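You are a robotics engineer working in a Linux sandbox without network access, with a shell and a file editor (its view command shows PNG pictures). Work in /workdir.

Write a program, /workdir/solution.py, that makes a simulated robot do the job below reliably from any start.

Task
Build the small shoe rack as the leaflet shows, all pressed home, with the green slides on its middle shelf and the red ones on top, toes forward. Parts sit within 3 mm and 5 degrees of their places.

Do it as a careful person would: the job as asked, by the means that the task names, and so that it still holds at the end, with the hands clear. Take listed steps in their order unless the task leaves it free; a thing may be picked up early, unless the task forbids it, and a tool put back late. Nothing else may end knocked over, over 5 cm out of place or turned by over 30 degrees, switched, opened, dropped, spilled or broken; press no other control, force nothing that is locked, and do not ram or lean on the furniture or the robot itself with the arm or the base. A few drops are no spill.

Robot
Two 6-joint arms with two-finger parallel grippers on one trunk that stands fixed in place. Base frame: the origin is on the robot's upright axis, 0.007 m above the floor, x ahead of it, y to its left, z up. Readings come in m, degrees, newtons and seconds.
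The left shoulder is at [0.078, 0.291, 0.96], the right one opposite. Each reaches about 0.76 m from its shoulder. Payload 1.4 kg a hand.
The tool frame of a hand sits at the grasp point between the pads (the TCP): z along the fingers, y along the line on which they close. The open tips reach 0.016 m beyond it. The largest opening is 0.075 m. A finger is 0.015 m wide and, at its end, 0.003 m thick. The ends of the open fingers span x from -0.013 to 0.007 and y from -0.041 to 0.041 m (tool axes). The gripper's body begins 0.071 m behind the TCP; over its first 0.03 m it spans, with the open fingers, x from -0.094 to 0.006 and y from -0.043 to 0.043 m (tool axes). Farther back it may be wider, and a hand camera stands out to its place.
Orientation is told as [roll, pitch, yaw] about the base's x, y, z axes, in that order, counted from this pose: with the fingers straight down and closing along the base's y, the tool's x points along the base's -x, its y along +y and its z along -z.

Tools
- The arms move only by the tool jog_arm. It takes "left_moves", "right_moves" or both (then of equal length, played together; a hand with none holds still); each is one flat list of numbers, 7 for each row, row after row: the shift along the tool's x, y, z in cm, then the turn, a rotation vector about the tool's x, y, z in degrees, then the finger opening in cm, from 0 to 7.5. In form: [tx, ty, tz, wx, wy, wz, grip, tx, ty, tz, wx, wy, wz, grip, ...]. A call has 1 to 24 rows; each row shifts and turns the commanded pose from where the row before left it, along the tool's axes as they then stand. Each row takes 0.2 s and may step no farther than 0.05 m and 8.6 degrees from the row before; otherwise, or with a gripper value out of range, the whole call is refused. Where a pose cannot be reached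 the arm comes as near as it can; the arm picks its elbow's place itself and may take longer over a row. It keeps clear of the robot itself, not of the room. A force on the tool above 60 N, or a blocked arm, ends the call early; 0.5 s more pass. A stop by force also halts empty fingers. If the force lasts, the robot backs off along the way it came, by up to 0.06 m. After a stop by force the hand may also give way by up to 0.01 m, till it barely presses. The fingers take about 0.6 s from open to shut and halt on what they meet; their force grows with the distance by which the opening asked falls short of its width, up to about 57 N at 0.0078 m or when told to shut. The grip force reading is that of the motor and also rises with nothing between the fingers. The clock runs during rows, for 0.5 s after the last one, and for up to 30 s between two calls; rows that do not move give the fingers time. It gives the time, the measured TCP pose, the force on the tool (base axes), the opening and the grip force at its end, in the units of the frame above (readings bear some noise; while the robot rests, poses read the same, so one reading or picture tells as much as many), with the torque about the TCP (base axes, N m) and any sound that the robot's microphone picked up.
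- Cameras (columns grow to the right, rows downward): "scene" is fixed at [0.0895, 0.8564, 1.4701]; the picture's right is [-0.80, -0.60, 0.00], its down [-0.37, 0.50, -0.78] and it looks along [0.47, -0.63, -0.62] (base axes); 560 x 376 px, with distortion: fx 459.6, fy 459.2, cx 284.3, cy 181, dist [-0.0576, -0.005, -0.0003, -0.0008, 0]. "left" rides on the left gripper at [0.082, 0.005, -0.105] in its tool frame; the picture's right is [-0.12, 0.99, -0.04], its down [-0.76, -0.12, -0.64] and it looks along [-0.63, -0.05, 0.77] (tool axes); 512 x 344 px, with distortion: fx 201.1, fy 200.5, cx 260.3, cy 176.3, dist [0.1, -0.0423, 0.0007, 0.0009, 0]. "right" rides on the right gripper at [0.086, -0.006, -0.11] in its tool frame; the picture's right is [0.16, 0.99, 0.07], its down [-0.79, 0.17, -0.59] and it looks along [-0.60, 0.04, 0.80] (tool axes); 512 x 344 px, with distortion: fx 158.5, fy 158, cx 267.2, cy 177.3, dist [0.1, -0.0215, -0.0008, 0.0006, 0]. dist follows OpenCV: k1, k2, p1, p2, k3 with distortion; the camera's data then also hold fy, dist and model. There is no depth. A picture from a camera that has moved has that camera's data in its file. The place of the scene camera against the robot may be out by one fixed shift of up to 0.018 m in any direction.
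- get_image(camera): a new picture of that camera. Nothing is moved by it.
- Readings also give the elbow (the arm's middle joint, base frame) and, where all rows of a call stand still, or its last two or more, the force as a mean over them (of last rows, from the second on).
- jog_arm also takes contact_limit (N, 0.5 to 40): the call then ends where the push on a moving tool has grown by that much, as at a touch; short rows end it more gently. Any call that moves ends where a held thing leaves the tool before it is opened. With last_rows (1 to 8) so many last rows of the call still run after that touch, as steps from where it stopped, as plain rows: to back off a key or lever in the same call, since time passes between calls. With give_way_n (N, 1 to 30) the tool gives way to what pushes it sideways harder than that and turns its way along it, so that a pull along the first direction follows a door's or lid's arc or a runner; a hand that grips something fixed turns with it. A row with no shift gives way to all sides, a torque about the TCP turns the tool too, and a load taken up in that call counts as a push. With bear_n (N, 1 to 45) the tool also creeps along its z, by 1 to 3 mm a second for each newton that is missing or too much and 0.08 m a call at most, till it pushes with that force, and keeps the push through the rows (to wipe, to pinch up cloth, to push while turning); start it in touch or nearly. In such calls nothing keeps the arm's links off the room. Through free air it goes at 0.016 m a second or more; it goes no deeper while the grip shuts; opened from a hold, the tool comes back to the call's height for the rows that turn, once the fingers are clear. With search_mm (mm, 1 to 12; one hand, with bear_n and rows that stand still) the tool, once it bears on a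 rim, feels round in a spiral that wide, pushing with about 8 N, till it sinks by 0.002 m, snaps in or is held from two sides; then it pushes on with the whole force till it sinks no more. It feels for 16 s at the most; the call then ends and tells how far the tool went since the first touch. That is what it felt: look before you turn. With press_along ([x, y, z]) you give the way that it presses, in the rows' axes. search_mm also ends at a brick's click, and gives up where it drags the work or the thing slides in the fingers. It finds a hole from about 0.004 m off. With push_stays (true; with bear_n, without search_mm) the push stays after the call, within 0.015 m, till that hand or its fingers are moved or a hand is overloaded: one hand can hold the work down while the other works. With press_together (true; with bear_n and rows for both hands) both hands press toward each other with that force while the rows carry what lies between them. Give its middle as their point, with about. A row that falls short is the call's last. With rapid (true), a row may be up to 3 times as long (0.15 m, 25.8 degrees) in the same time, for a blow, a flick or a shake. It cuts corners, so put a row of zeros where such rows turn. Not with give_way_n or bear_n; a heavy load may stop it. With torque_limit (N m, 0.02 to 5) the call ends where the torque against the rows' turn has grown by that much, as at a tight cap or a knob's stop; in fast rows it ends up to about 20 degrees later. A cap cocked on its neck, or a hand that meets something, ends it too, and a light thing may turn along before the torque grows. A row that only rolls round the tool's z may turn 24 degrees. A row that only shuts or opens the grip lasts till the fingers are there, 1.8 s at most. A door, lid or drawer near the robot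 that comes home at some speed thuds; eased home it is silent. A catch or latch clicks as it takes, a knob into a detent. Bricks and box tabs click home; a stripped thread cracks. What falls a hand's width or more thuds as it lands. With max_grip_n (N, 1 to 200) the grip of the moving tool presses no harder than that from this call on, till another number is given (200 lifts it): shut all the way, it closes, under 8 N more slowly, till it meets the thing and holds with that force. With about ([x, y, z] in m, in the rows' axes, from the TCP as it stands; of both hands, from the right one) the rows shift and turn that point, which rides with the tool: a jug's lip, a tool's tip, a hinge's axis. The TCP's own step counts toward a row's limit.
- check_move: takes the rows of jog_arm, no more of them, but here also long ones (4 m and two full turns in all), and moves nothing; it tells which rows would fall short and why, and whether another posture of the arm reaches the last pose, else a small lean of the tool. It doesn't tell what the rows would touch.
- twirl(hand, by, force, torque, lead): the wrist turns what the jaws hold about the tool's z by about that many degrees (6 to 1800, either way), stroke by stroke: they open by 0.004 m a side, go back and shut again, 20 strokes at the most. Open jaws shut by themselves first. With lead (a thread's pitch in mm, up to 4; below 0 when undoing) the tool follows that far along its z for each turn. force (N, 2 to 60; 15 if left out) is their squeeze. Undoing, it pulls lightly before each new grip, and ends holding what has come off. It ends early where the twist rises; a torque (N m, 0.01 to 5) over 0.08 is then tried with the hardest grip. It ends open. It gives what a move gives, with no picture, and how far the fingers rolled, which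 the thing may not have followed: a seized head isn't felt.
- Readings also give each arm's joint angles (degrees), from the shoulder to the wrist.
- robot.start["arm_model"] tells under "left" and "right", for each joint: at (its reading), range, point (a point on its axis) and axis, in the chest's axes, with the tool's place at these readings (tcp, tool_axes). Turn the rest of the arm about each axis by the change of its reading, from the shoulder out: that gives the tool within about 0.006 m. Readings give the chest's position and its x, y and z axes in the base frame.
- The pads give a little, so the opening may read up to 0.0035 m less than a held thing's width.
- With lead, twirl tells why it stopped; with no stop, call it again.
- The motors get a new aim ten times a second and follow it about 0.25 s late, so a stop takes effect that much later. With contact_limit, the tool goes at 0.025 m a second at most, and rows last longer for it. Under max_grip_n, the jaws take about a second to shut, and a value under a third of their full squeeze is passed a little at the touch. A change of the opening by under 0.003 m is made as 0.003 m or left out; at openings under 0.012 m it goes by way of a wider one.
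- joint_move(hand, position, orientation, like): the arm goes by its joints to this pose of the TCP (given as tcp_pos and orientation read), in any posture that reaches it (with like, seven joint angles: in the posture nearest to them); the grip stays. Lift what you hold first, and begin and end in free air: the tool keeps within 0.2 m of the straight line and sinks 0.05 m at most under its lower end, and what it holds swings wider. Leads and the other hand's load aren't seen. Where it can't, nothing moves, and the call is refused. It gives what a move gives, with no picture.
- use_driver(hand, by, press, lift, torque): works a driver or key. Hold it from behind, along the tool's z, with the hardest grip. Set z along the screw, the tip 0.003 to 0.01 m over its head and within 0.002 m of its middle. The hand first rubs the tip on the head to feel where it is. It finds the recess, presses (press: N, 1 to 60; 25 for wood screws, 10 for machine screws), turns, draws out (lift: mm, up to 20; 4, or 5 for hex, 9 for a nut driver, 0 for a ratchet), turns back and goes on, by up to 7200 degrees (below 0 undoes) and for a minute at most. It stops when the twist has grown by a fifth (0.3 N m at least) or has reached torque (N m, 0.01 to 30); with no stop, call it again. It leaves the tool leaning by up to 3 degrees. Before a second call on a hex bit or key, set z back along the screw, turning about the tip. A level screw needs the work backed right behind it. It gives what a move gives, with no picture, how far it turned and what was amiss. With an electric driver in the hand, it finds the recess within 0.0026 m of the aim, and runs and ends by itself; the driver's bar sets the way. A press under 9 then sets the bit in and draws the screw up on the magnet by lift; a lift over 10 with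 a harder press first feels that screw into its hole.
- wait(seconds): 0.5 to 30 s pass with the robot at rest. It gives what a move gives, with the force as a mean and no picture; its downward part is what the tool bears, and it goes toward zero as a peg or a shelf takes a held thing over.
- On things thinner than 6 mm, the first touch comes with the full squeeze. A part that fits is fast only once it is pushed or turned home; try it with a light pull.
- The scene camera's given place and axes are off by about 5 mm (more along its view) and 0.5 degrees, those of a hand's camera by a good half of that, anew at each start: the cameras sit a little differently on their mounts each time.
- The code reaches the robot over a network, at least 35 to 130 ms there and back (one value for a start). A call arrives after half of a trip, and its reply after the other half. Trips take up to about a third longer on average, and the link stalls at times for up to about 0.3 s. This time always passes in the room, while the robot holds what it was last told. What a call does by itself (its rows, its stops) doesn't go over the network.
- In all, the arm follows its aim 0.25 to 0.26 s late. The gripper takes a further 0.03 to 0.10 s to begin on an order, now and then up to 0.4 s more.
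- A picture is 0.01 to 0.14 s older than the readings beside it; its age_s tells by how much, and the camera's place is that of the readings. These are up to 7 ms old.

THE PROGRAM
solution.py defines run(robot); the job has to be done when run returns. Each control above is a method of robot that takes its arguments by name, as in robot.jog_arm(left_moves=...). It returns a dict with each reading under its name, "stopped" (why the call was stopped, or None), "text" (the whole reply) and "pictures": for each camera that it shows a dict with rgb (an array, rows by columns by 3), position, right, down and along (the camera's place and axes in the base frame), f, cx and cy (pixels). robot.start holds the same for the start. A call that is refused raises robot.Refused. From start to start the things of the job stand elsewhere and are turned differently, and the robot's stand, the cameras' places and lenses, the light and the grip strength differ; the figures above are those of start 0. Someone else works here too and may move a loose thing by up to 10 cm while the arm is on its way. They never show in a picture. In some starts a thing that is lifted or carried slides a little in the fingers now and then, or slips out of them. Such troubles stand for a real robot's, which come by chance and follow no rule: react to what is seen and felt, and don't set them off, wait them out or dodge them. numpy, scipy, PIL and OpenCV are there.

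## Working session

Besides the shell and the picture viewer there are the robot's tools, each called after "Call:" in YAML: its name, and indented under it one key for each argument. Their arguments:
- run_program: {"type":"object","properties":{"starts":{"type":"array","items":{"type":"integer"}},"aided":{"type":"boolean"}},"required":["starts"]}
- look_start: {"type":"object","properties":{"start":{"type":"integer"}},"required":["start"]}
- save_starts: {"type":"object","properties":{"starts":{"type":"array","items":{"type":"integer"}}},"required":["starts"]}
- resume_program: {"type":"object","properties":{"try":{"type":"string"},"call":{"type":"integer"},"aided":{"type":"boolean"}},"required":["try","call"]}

Start 0 reads:
time: 0.0
left_tcp_pos: [0.2984, 0.1506, 0.977]
left_orientation: [-0.5, -0.1, -0.4]
left_contact_force: [0.1, 0.1, 0.4]
left_moment: [-0.01, -0.06, 0.02]
left_width: 0.075
left_grasp_force: 0.0
left_joint angles: [27.7, 10.0, 0.0, 94.4, 75.3, 89.6, 27.4]
left_elbow: [0.1181, 0.269, 1.2199]
right_tcp_pos: [0.2712, -0.4445, 0.9756]
right_orientation: [-0.5, 0.2, -0.5]
right_contact_force: [0.0, 0.8, 1.0]
right_moment: [0.04, -0.01, 0.02]
right_width: 0.075
right_grasp_force: 0.0
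right_joint angles: [-29.3, 4.6, 0.0, 100.8, 74.5, 90.6, -28.8]
right_elbow: [0.096, -0.32, 1.2229]
chest position: [0.0001, 0.0002, 0.96]
chest axes: [[1.0, 0.0, 0.0], [0.0, 1.0, 0.0], [0.0, 0.0, 1.0]]
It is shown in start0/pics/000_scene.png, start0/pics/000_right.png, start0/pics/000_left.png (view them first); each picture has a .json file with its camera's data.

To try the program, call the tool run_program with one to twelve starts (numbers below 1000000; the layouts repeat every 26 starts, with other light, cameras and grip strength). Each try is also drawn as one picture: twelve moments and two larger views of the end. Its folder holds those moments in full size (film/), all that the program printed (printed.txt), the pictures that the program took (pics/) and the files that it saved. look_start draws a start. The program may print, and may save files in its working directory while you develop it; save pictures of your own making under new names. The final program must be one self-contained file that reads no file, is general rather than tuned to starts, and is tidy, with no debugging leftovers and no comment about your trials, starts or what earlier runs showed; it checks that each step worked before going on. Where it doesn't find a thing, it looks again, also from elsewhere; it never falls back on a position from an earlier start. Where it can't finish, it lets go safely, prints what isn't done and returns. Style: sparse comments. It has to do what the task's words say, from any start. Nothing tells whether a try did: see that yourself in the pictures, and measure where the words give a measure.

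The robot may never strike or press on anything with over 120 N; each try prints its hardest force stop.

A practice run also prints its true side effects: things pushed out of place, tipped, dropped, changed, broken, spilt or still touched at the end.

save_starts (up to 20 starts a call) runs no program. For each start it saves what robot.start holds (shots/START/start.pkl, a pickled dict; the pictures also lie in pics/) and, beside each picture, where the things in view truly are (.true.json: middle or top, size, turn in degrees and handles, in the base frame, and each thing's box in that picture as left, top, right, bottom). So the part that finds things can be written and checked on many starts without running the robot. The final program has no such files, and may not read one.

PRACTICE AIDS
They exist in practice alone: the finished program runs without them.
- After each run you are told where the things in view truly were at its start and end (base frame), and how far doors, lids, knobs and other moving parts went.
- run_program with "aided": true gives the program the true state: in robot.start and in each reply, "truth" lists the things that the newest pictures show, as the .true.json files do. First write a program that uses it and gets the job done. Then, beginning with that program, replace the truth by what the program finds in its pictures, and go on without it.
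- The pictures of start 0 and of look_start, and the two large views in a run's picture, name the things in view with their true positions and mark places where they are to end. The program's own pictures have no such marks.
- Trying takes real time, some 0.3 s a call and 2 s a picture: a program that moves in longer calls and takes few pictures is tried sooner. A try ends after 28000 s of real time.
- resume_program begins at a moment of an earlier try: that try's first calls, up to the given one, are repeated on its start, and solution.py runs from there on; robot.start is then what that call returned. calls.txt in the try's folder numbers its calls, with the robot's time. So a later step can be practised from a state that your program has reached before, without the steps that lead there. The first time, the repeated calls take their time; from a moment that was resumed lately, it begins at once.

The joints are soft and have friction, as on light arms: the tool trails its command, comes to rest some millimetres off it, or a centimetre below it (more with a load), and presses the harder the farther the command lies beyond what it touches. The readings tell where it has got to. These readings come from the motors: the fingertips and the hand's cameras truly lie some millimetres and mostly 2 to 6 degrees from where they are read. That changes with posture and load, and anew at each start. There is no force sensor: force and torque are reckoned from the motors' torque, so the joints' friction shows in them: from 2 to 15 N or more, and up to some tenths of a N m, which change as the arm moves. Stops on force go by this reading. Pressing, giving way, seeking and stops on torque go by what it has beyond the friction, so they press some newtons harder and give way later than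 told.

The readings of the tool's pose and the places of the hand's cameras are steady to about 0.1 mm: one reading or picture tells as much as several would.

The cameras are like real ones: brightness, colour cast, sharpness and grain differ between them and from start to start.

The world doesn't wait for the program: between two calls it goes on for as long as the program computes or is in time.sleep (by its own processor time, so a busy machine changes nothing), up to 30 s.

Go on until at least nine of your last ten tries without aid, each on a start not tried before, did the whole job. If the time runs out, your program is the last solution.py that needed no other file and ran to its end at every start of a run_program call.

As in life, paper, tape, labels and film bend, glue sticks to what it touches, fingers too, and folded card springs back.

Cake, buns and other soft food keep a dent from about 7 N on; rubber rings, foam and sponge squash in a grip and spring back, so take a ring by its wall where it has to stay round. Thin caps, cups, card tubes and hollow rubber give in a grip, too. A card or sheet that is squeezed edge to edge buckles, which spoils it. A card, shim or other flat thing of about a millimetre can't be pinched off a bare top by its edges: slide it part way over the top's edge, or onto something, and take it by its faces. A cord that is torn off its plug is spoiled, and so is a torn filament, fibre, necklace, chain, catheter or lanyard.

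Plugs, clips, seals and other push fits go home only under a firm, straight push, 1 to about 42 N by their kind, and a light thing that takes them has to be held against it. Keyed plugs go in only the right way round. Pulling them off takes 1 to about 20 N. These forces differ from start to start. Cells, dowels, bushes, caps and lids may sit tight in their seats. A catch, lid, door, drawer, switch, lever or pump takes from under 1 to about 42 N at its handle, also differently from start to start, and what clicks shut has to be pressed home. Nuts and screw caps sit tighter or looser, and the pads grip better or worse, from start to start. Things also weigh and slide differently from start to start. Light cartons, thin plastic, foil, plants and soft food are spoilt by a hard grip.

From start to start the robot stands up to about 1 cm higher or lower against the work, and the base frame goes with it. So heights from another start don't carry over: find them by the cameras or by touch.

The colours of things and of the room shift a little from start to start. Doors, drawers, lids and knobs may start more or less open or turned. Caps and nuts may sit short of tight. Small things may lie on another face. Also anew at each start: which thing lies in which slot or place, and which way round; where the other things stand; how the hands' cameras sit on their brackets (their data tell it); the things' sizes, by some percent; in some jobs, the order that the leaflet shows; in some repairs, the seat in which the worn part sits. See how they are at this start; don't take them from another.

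```bash
cd /workdir; ls -laR . | head -50; cat start0/pics/*.json; nproc; free -g; python3 -c "import cv2, scipy, numpy; print(cv2.__version__, scipy.__version__, numpy.__version__)"; pip list 2>/dev/null
```

```text
.:
total 16
drwxr-xr-x  4 agent agent 4096 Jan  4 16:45 .
drwxr-xr-x 22 root  root  4096 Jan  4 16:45 ..
drwxr-xr-x  2 agent agent 4096 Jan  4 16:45 pics
drwxr-xr-x  3 agent agent 4096 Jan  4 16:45 start0

./pics:
total 8
drwxr-xr-x 2 agent agent 4096 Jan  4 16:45 .
drwxr-xr-x 4 agent agent 4096 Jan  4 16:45 ..

./start0:
total 12
drwxr-xr-x 3 agent agent 4096 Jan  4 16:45 .
drwxr-xr-x 4 agent agent 4096 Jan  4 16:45 ..
drwxr-xr-x 2 agent agent 4096 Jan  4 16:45 pics

./start0/pics:
total 892
drwxr-xr-x 2 agent agent   4096 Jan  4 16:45 .
drwxr-xr-x 3 agent agent   4096 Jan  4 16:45 ..
-rw-r--r-- 1 agent agent    273 Jan  1  1970 000_left.json
-rw-r--r-- 1 agent agent 275911 Jan  1  1970 000_left.png
-rw-r--r-- 1 agent agent    276 Jan  1  1970 000_right.json
-rw-r--r-- 1 agent agent 268744 Jan  1  1970 000_right.png
-rw-r--r-- 1 agent agent    277 Jan  1  1970 000_scene.json
-rw-r--r-- 1 agent agent 342912 Jan  1  1970 000_scene.png
{"position": [0.2162, 0.1581, 1.0844], "right": [0.1302, 0.991, 0.0311], "down": [0.7608, -0.1199, 0.6378], "along": [0.6358, -0.0594, -0.7696], "f": 201.1, "cx": 260.3, "cy": 176.3, "fy": 200.5, "dist": [0.1, -0.0423, 0.0007, 0.0009, 0], "model": "radial", "age_s": 0.079}{"position": [0.1859, -0.4489, 1.0851], "right": [-0.1461, 0.9861, -0.0792], "down": [0.7915, 0.1644, 0.5886], "along": [0.5935, 0.0233, -0.8045], "f": 158.5, "cx": 267.2, "cy": 177.3, "fy": 158.0, "dist": [0.1, -0.0215, -0.0008, 0.0006, 0], "model": "radial", "age_s": 0.073}{"position": [0.0895, 0.8564, 1.4701], "right": [-0.8008, -0.5989, 0.0], "down": [-0.3724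, 0.498, -0.7831], "along": [0.469, -0.6271, -0.6219], "f": 459.6, "cx": 284.3, "cy": 181.0, "fy": 459.2, "dist": [-0.0576, -0.005, -0.0003, -0.0008, 0], "model": "radial", "age_s": 0.093}2
               total        used        free      shared  buff/cache   available
Mem:               3           0           3           0           0           3
Swap:              0           0           0
4.12.0 1.16.1 2.3.5
```

View /workdir/start0/pics/000_scene.png

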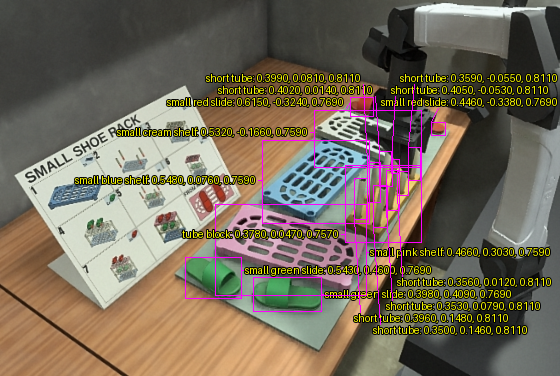

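View /workdir/start0/pics/000_right.png

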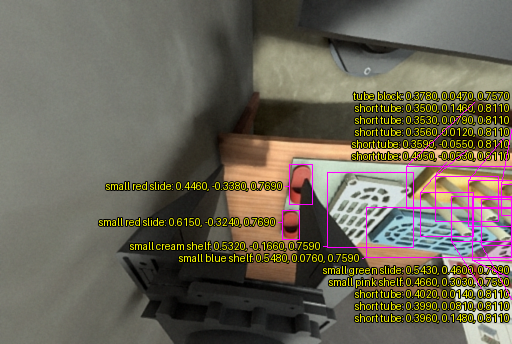

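View /workdir/start0/pics/000_left.png

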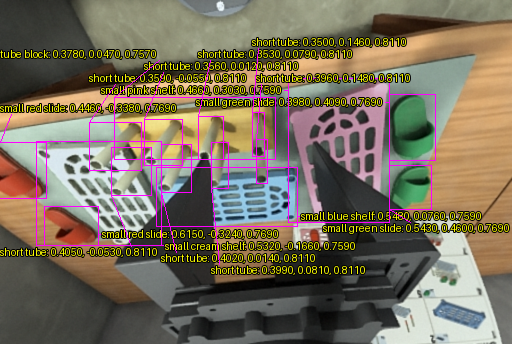

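Call:
save_starts:
  starts: [0,1,2,3,4,5,6,7,8,9,10,11,12,13,14,15,16,17,18,19]

```text
shots/0: start.pkl, pics/000_scene.true.json, pics/000_right.true.json, pics/000_left.true.json
shots/1: start.pkl, pics/000_scene.true.json, pics/000_right.true.json, pics/000_left.true.json
shots/2: start.pkl, pics/000_scene.true.json, pics/000_right.true.json, pics/000_left.true.json
shots/3: start.pkl, pics/000_scene.true.json, pics/000_right.true.json, pics/000_left.true.json
shots/4: start.pkl, pics/000_scene.true.json, pics/000_right.true.json, pics/000_left.true.json
shots/5: start.pkl, pics/000_scene.true.json, pics/000_right.true.json, pics/000_left.true.json
shots/6: start.pkl, pics/000_scene.true.json, pics/000_right.true.json, pics/000_left.true.json
shots/7: start.pkl, pics/000_scene.true.json, pics/000_right.true.json, pics/000_left.true.json
shots/8: start.pkl, pics/000_scene.true.json, pics/000_right.true.json, pics/000_left.true.json
shots/9: start.pkl, pics/000_scene.true.json, pics/000_right.true.json, pics/000_left.true.json
shots/10: start.pkl, pics/000_scene.true.json, pics/000_right.true.json, pics/000_left.true.json
shots/11: start.pkl, pics/000_scene.true.json, pics/000_right.true.json, pics/000_left.true.json
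shots/12: start.pkl, pics/000_scene.true.json, pics/000_right.true.json, pics/000_left.true.json
shots/13: start.pkl, pics/000_scene.true.json, pics/000_right.true.json, pics/000_left.true.json
shots/14: start.pkl, pics/000_scene.true.json, pics/000_right.true.json, pics/000_left.true.json
shots/15: start.pkl, pics/000_scene.true.json, pics/000_right.true.json, pics/000_left.true.json
shots/16: start.pkl, pics/000_scene.true.json, pics/000_right.true.json, pics/000_left.true.json
shots/17: start.pkl, pics/000_scene.true.json, pics/000_right.true.json, pics/000_left.true.json
shots/18: start.pkl, pics/000_scene.true.json, pics/000_right.true.json, pics/000_left.true.json
shots/19: start.pkl, pics/000_scene.true.json, pics/000_right.true.json, pics/000_left.true.json
```

```bash
cd /workdir; ls -R shots/0; cat shots/0/pics/000_scene.true.json; python3 -c "
import pickle
d=pickle.load(open('shots/0/start.pkl','rb'))
for k,v in d.items():
    if k=='pictures':
        for c,p in v.items(): print(c,{a:(b if a!='rgb' else b.shape) for a,b in p.items()})
    else: print(k,repr(v))
"
```

```text
shots/0:
pics
start.pkl

shots/0/pics:
000_left.json
000_left.png
000_left.true.json
000_right.json
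000_right.png
000_right.true.json
000_scene.json
000_scene.png
000_scene.true.json
{"time_s": 0.0, "things": [{"name": "small blue shelf", "centre": [0.548, 0.076, 0.759], "size": [0.288, 0.144, 0.029], "yaw": -88.0, "tilt": 0, "foot_top_z": [0.744, 0.773], "box": [262, 140, 369, 223]}, {"name": "small green slide", "centre": [0.398, 0.409, 0.769], "size": [0.13, 0.055, 0.048], "yaw": 28.0, "tilt": 0, "foot_top_z": [0.744, 0.793], "box": [253, 277, 321, 311]}, {"name": "small green slide", "centre": [0.543, 0.46, 0.769], "size": [0.13, 0.055, 0.048], "yaw": -178.0, "tilt": 0, "foot_top_z": [0.744, 0.793], "box": [185, 257, 241, 298]}, {"name": "small red slide", "centre": [0.446, -0.338, 0.769], "size": [0.13, 0.055, 0.048], "yaw": 9.0, "tilt": 0, "foot_top_z": [0.744, 0.793], "box": [431, 122, 445, 135]}, {"name": "small red slide", "centre": [0.615, -0.324, 0.769], "size": [0.13, 0.055, 0.048], "yaw": 12.0, "tilt": 0, "foot_top_z": [0.744, 0.793], "box": [350, 97, 373, 116]}, {"name": "small cream shelf", "centre": [0.532, -0.166, 0.759], "size": [0.288, 0.144, 0.029], "yaw": 0.0, "tilt": 0, "foot_top_z": [0.744, 0.773], "box": [314, 110, 421, 167]}, {"name": "small pink shelf", "centre": [0.466, 0.303, 0.759], "size": [0.288, 0.144, 0.029], "yaw": -165.0, "tilt": 0, "foot_top_z": [0.744, 0.773], "box": [215, 204, 366, 295]}, {"name": "short tube", "centre": [0.405, -0.053, 0.811], "size": [0.015, 0.015, 0.122], "yaw": 18.0, "tilt": 0, "foot_top_z": [0.75, 0.872], "box": [391, 159, 399, 173]}, {"name": "short tube", "centre": [0.359, -0.055, 0.811], "size": [0.015, 0.015, 0.122], "yaw": 171.0, "tilt": 0, "foot_top_z": [0.75, 0.872], "box": [408, 147, 420, 180]}, {"name": "short tube", "centre": [0.402, 0.014, 0.811], "size": [0.015, 0.015, 0.122], "yaw": 82.0, "tilt":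 0, "foot_top_z": [0.75, 0.872], "box": [379, 151, 392, 186]}, {"name": "short tube", "centre": [0.356, 0.012, 0.811], "size": [0.015, 0.015, 0.122], "yaw": -16.0, "tilt": 0, "foot_top_z": [0.75, 0.872], "box": [397, 171, 408, 195]}, {"name": "short tube", "centre": [0.399, 0.081, 0.811], "size": [0.015, 0.015, 0.122], "yaw": -179.0, "tilt": 0, "foot_top_z": [0.75, 0.872], "box": [367, 162, 380, 202]}, {"name": "short tube", "centre": [0.353, 0.079, 0.811], "size": [0.015, 0.015, 0.122], "yaw": 3.0, "tilt": 0, "foot_top_z": [0.75, 0.872], "box": [386, 170, 399, 210]}, {"name": "short tube", "centre": [0.396, 0.148, 0.811], "size": [0.015, 0.015, 0.122], "yaw": -175.0, "tilt": 0, "foot_top_z": [0.75, 0.872], "box": [354, 178, 367, 219]}, {"name": "short tube", "centre": [0.35, 0.146, 0.811], "size": [0.015, 0.015, 0.122], "yaw": -59.0, "tilt": 0, "foot_top_z": [0.75, 0.872], "box": [373, 185, 387, 227]}, {"name": "tube block", "centre": [0.378, 0.047, 0.757], "size": [0.25, 0.081, 0.025], "yaw": 93.0, "tilt": 0, "foot_top_z": [0.744, 0.769], "box": [345, 165, 421, 242]}]}stopped None
text 'time: 0.0\nleft_tcp_pos: [0.2984, 0.1506, 0.977]\nleft_orientation: [-0.5, -0.1, -0.4]\nleft_contact_force: [0.1, 0.1, 0.4]\nleft_moment: [-0.01, -0.06, 0.02]\nleft_width: 0.075\nleft_grasp_force: 0.0\nleft_joint angles: [27.7, 10.0, 0.0, 94.4, 75.3, 89.6, 27.4]\nleft_elbow: [0.1181, 0.269, 1.2199]\nright_tcp_pos: [0.2712, -0.4445, 0.9756]\nright_orientation: [-0.5, 0.2, -0.5]\nright_contact_force: [0.0, 0.8, 1.0]\nright_moment: [0.04, -0.01, 0.02]\nright_width: 0.075\nright_grasp_force: 0.0\nright_joint angles: [-29.3, 4.6, 0.0, 100.8, 74.5, 90.6, -28.8]\nright_elbow: [0.096, -0.32, 1.2229]\nchest position: [0.0001, 0.0002, 0.96]\nchest axes: [[1.0, 0.0, 0.0], [0.0, 1.0, 0.0], [0.0, 0.0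, 1.0]]'
time 0.0
left_tcp_pos [0.2984, 0.1506, 0.977]
left_orientation [-0.5, -0.1, -0.4]
left_contact_force [0.1, 0.1, 0.4]
left_moment [-0.01, -0.06, 0.02]
left_width 0.075
left_grasp_force 0.0
left_joint angles [27.7, 10.0, 0.0, 94.4, 75.3, 89.6, 27.4]
left_elbow [0.1181, 0.269, 1.2199]
right_tcp_pos [0.2712, -0.4445, 0.9756]
right_orientation [-0.5, 0.2, -0.5]
right_contact_force [0.0, 0.8, 1.0]
right_moment [0.04, -0.01, 0.02]
right_width 0.075
right_grasp_force 0.0
right_joint angles [-29.3, 4.6, 0.0, 100.8, 74.5, 90.6, -28.8]
right_elbow [0.096, -0.32, 1.2229]
chest position [0.0001, 0.0002, 0.96]
chest axes [[1.0, 0.0, 0.0], [0.0, 1.0, 0.0], [0.0, 0.0, 1.0]]
scene {'position': array([0.0895, 0.8564, 1.4701]), 'right': array([-0.8008, -0.5989,  0.    ]), 'down': array([-0.3724,  0.498 , -0.7831]), 'along': array([ 0.469 , -0.6271, -0.6219]), 'f': 459.6, 'cx': 284.3, 'cy': 181.0, 'fy': 459.2, 'dist': array([-0.0576, -0.005 , -0.0003, -0.0008,  0.    ]), 'model': 'radial', 'age_s': 0.093, 'rgb': (376, 560, 3)}
right {'position': array([ 0.1859, -0.4489,  1.0851]), 'right': array([-0.1461,  0.9861, -0.0792]), 'down': array([0.7915, 0.1644, 0.5886]), 'along': array([ 0.5935,  0.0233, -0.8045]), 'f': 158.5, 'cx': 267.2, 'cy': 177.3, 'fy': 158.0, 'dist': array([ 0.1   , -0.0215, -0.0008,  0.0006,  0.    ]), 'model': 'radial', 'age_s': 0.073, 'rgb': (344, 512, 3)}
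left {'position': array([0.2162, 0.1581, 1.0844]), 'right': array([0.1302, 0.991 , 0.0311]), 'down': array([ 0.7608, -0.1199,  0.6378]), 'along': array([ 0.6358, -0.0594, -0.7696]), 'f': 201.1, 'cx': 260.3, 'cy': 176.3, 'fy': 200.5, 'dist': array([ 0.1   , -0.0423,  0.0007,  0.0009,  0.    ]), 'model': 'radial', 'age_s': 0.079, 'rgb': (344, 512, 3)}
arm_model {'left': {'at': [27.73, 10.01, 0.0, 94.36, 75.34, 89.64, 27.35], 'range': [[-148.0, 173.0], [-88.0, 118.0], [0.0, 0.0], [2.0, 175.0], [-88.0, 88.0], [2.0, 178.0], [-118.0, 118.0]], 'point': [[0.06, 0.3, -0.0409], [0.0777, 0.2907, 0.0], [0.0777, 0.2907, 0.0], [0.1183, 0.2693, 0.26], [0.3416, 0.152, 0.2573], [0.3769, 0.1334, 0.1835], [0.342, 0.1515, 0.148]], 'axis': [[0.0, 0.0, -1.0], [0.4653, 0.8852, 0.0], [0.0, 0.0, 0.0], [0.4653, 0.8852, 0.0], [0.4653, 0.8852, 0.0], [0.8851, -0.4653, 0.005], [-0.0015, 0.0079, 1.0]], 'slides': [False, False, False, False, False, False, False], 'tcp': [0.2982, 0.1508, 0.0169], 'tool_axes': [[-1.0, 0.0066, -0.0015], [0.0066, 0.9999, -0.0079], [0.0015, -0.0079, -1.0]]}, 'right': {'at': [-29.31, 4.6, 0.0, 100.84, 74.5, 90.56, -28.78], 'range': [[-148.0, 173.0], [-88.0, 118.0], [0.0, 0.0], [2.0, 175.0], [-88.0, 88.0], [2.0, 178.0], [-118.0, 118.0]], 'point': [[0.06, -0.3, -0.0409], [0.0775, -0.3098, 0.0], [0.0775, -0.3098, 0.0], [0.0959, -0.3201, 0.2631], [0.3158, -0.4436, 0.2558], [0.3503, -0.463, 0.1818], [0.3157, -0.4439, 0.1465]], 'axis': [[0.0, 0.0, 1.0], [0.4895, 0.872, 0.0], [0.0, 0.0, 0.0], [0.4895, 0.872, 0.0], [0.4895, 0.872, 0.0], [-0.872, 0.4895, -0.0012], [-0.0037, -0.009, -1.0]], 'slides': [False, False, False, False, False, False, False], 'tcp': [0.2712, -0.4447, 0.0156], 'tool_axes': [[-1.0, 0.0092, 0.0036], [0.0092, 0.9999, -0.0091], [-0.0037, -0.009, -1.0]]}}
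```

```bash
cd /workdir; mkdir -p v; python3 -c "
import cv2, numpy as np
a=cv2.imread('shots/0/pics/000_scene.png')
cv2.imwrite('v/a.png',cv2.resize(a,None,fx=3,fy=3,interpolation=cv2.INTER_CUBIC))
cv2.imwrite('v/b.png',cv2.resize(a[80:315,10:260],None,fx=5,fy=5,interpolation=cv2.INTER_CUBIC))
ims=[cv2.imread(f'shots/{i}/pics/000_scene.png') for i in range(20)]
cv2.imwrite('v/c.png',np.vstack([np.hstack(ims[i*3+1:i*3+4]) for i in range(3)]))
cv2.imwrite('v/d.png',np.vstack([np.hstack(ims[i*3+10:i*3+13]) for i in range(3)]))
"
```

```text
(no output)
```

View /workdir/v/a.png

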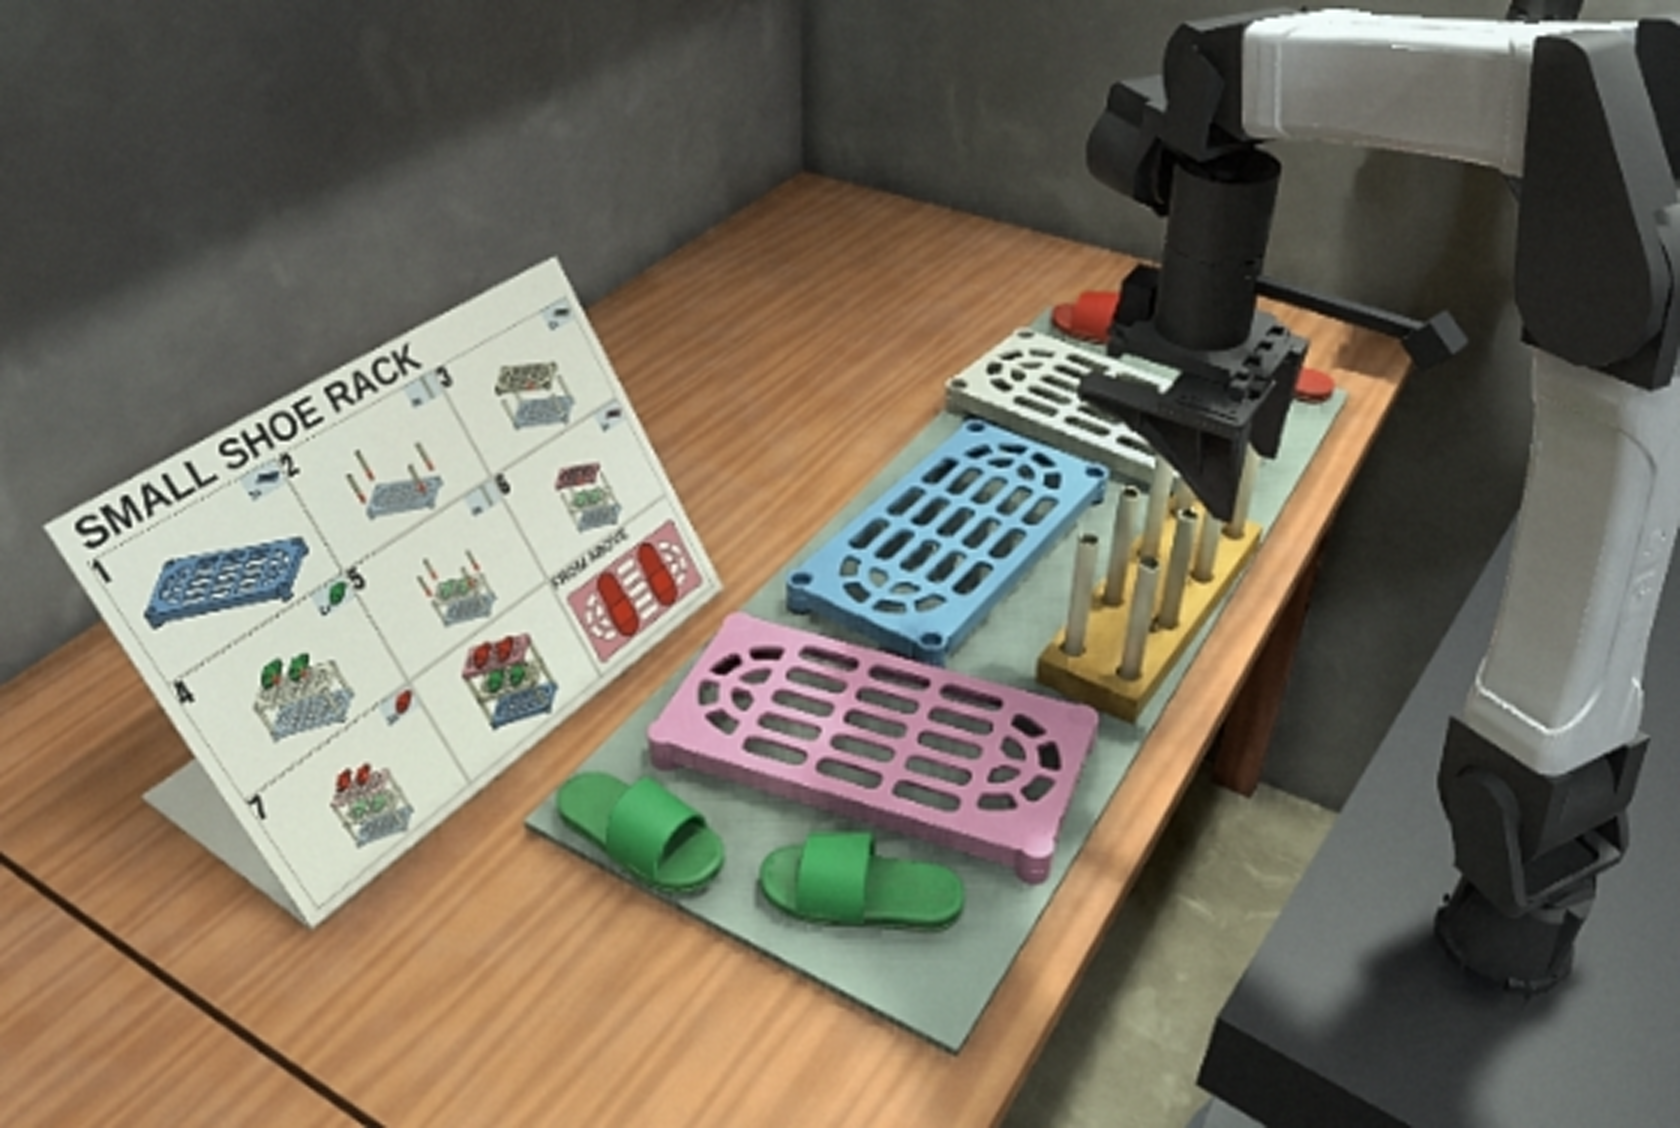

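View /workdir/v/c.png

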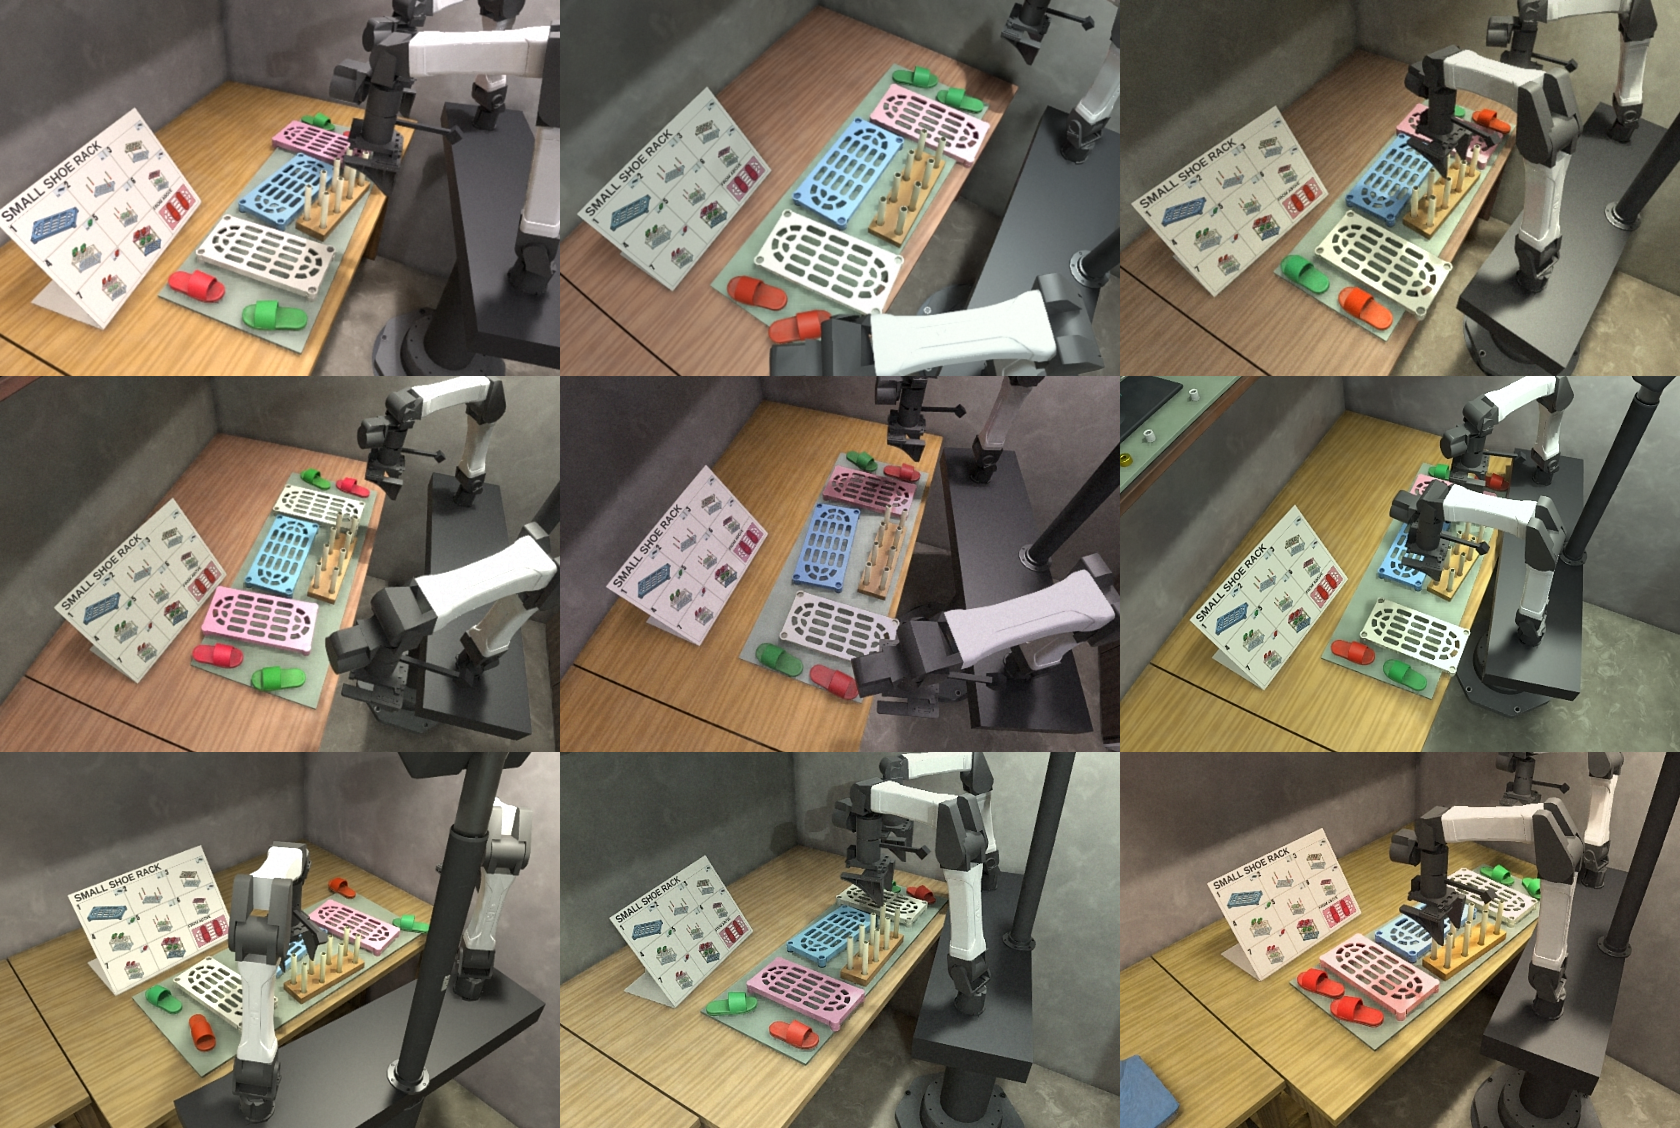

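Call:
save_starts:
  starts: [20,21,22,23,24,25,26,27,28,29,30,31,32,33,34,35,36,37,38,39]

```text
shots/20: start.pkl, pics/000_scene.true.json, pics/000_right.true.json, pics/000_left.true.json
shots/21: start.pkl, pics/000_scene.true.json, pics/000_right.true.json, pics/000_left.true.json
shots/22: start.pkl, pics/000_scene.true.json, pics/000_right.true.json, pics/000_left.true.json
shots/23: start.pkl, pics/000_scene.true.json, pics/000_right.true.json, pics/000_left.true.json
shots/24: start.pkl, pics/000_scene.true.json, pics/000_right.true.json, pics/000_left.true.json
shots/25: start.pkl, pics/000_scene.true.json, pics/000_right.true.json, pics/000_left.true.json
shots/26: start.pkl, pics/000_scene.true.json, pics/000_right.true.json, pics/000_left.true.json
shots/27: start.pkl, pics/000_scene.true.json, pics/000_right.true.json, pics/000_left.true.json
shots/28: start.pkl, pics/000_scene.true.json, pics/000_right.true.json, pics/000_left.true.json
shots/29: start.pkl, pics/000_scene.true.json, pics/000_right.true.json, pics/000_left.true.json
shots/30: start.pkl, pics/000_scene.true.json, pics/000_right.true.json, pics/000_left.true.json
shots/31: start.pkl, pics/000_scene.true.json, pics/000_right.true.json, pics/000_left.true.json
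shots/32: start.pkl, pics/000_scene.true.json, pics/000_right.true.json, pics/000_left.true.json
shots/33: start.pkl, pics/000_scene.true.json, pics/000_right.true.json, pics/000_left.true.json
shots/34: start.pkl, pics/000_scene.true.json, pics/000_right.true.json, pics/000_left.true.json
shots/35: start.pkl, pics/000_scene.true.json, pics/000_right.true.json, pics/000_left.true.json
shots/36: start.pkl, pics/000_scene.true.json, pics/000_right.true.json, pics/000_left.true.json
shots/37: start.pkl, pics/000_scene.true.json, pics/000_right.true.json, pics/000_left.true.json
shots/38: start.pkl, pics/000_scene.true.json, pics/000_right.true.json, pics/000_left.true.json
shots/39: start.pkl, pics/000_scene.true.json, pics/000_right.true.json, pics/000_left.true.json
```

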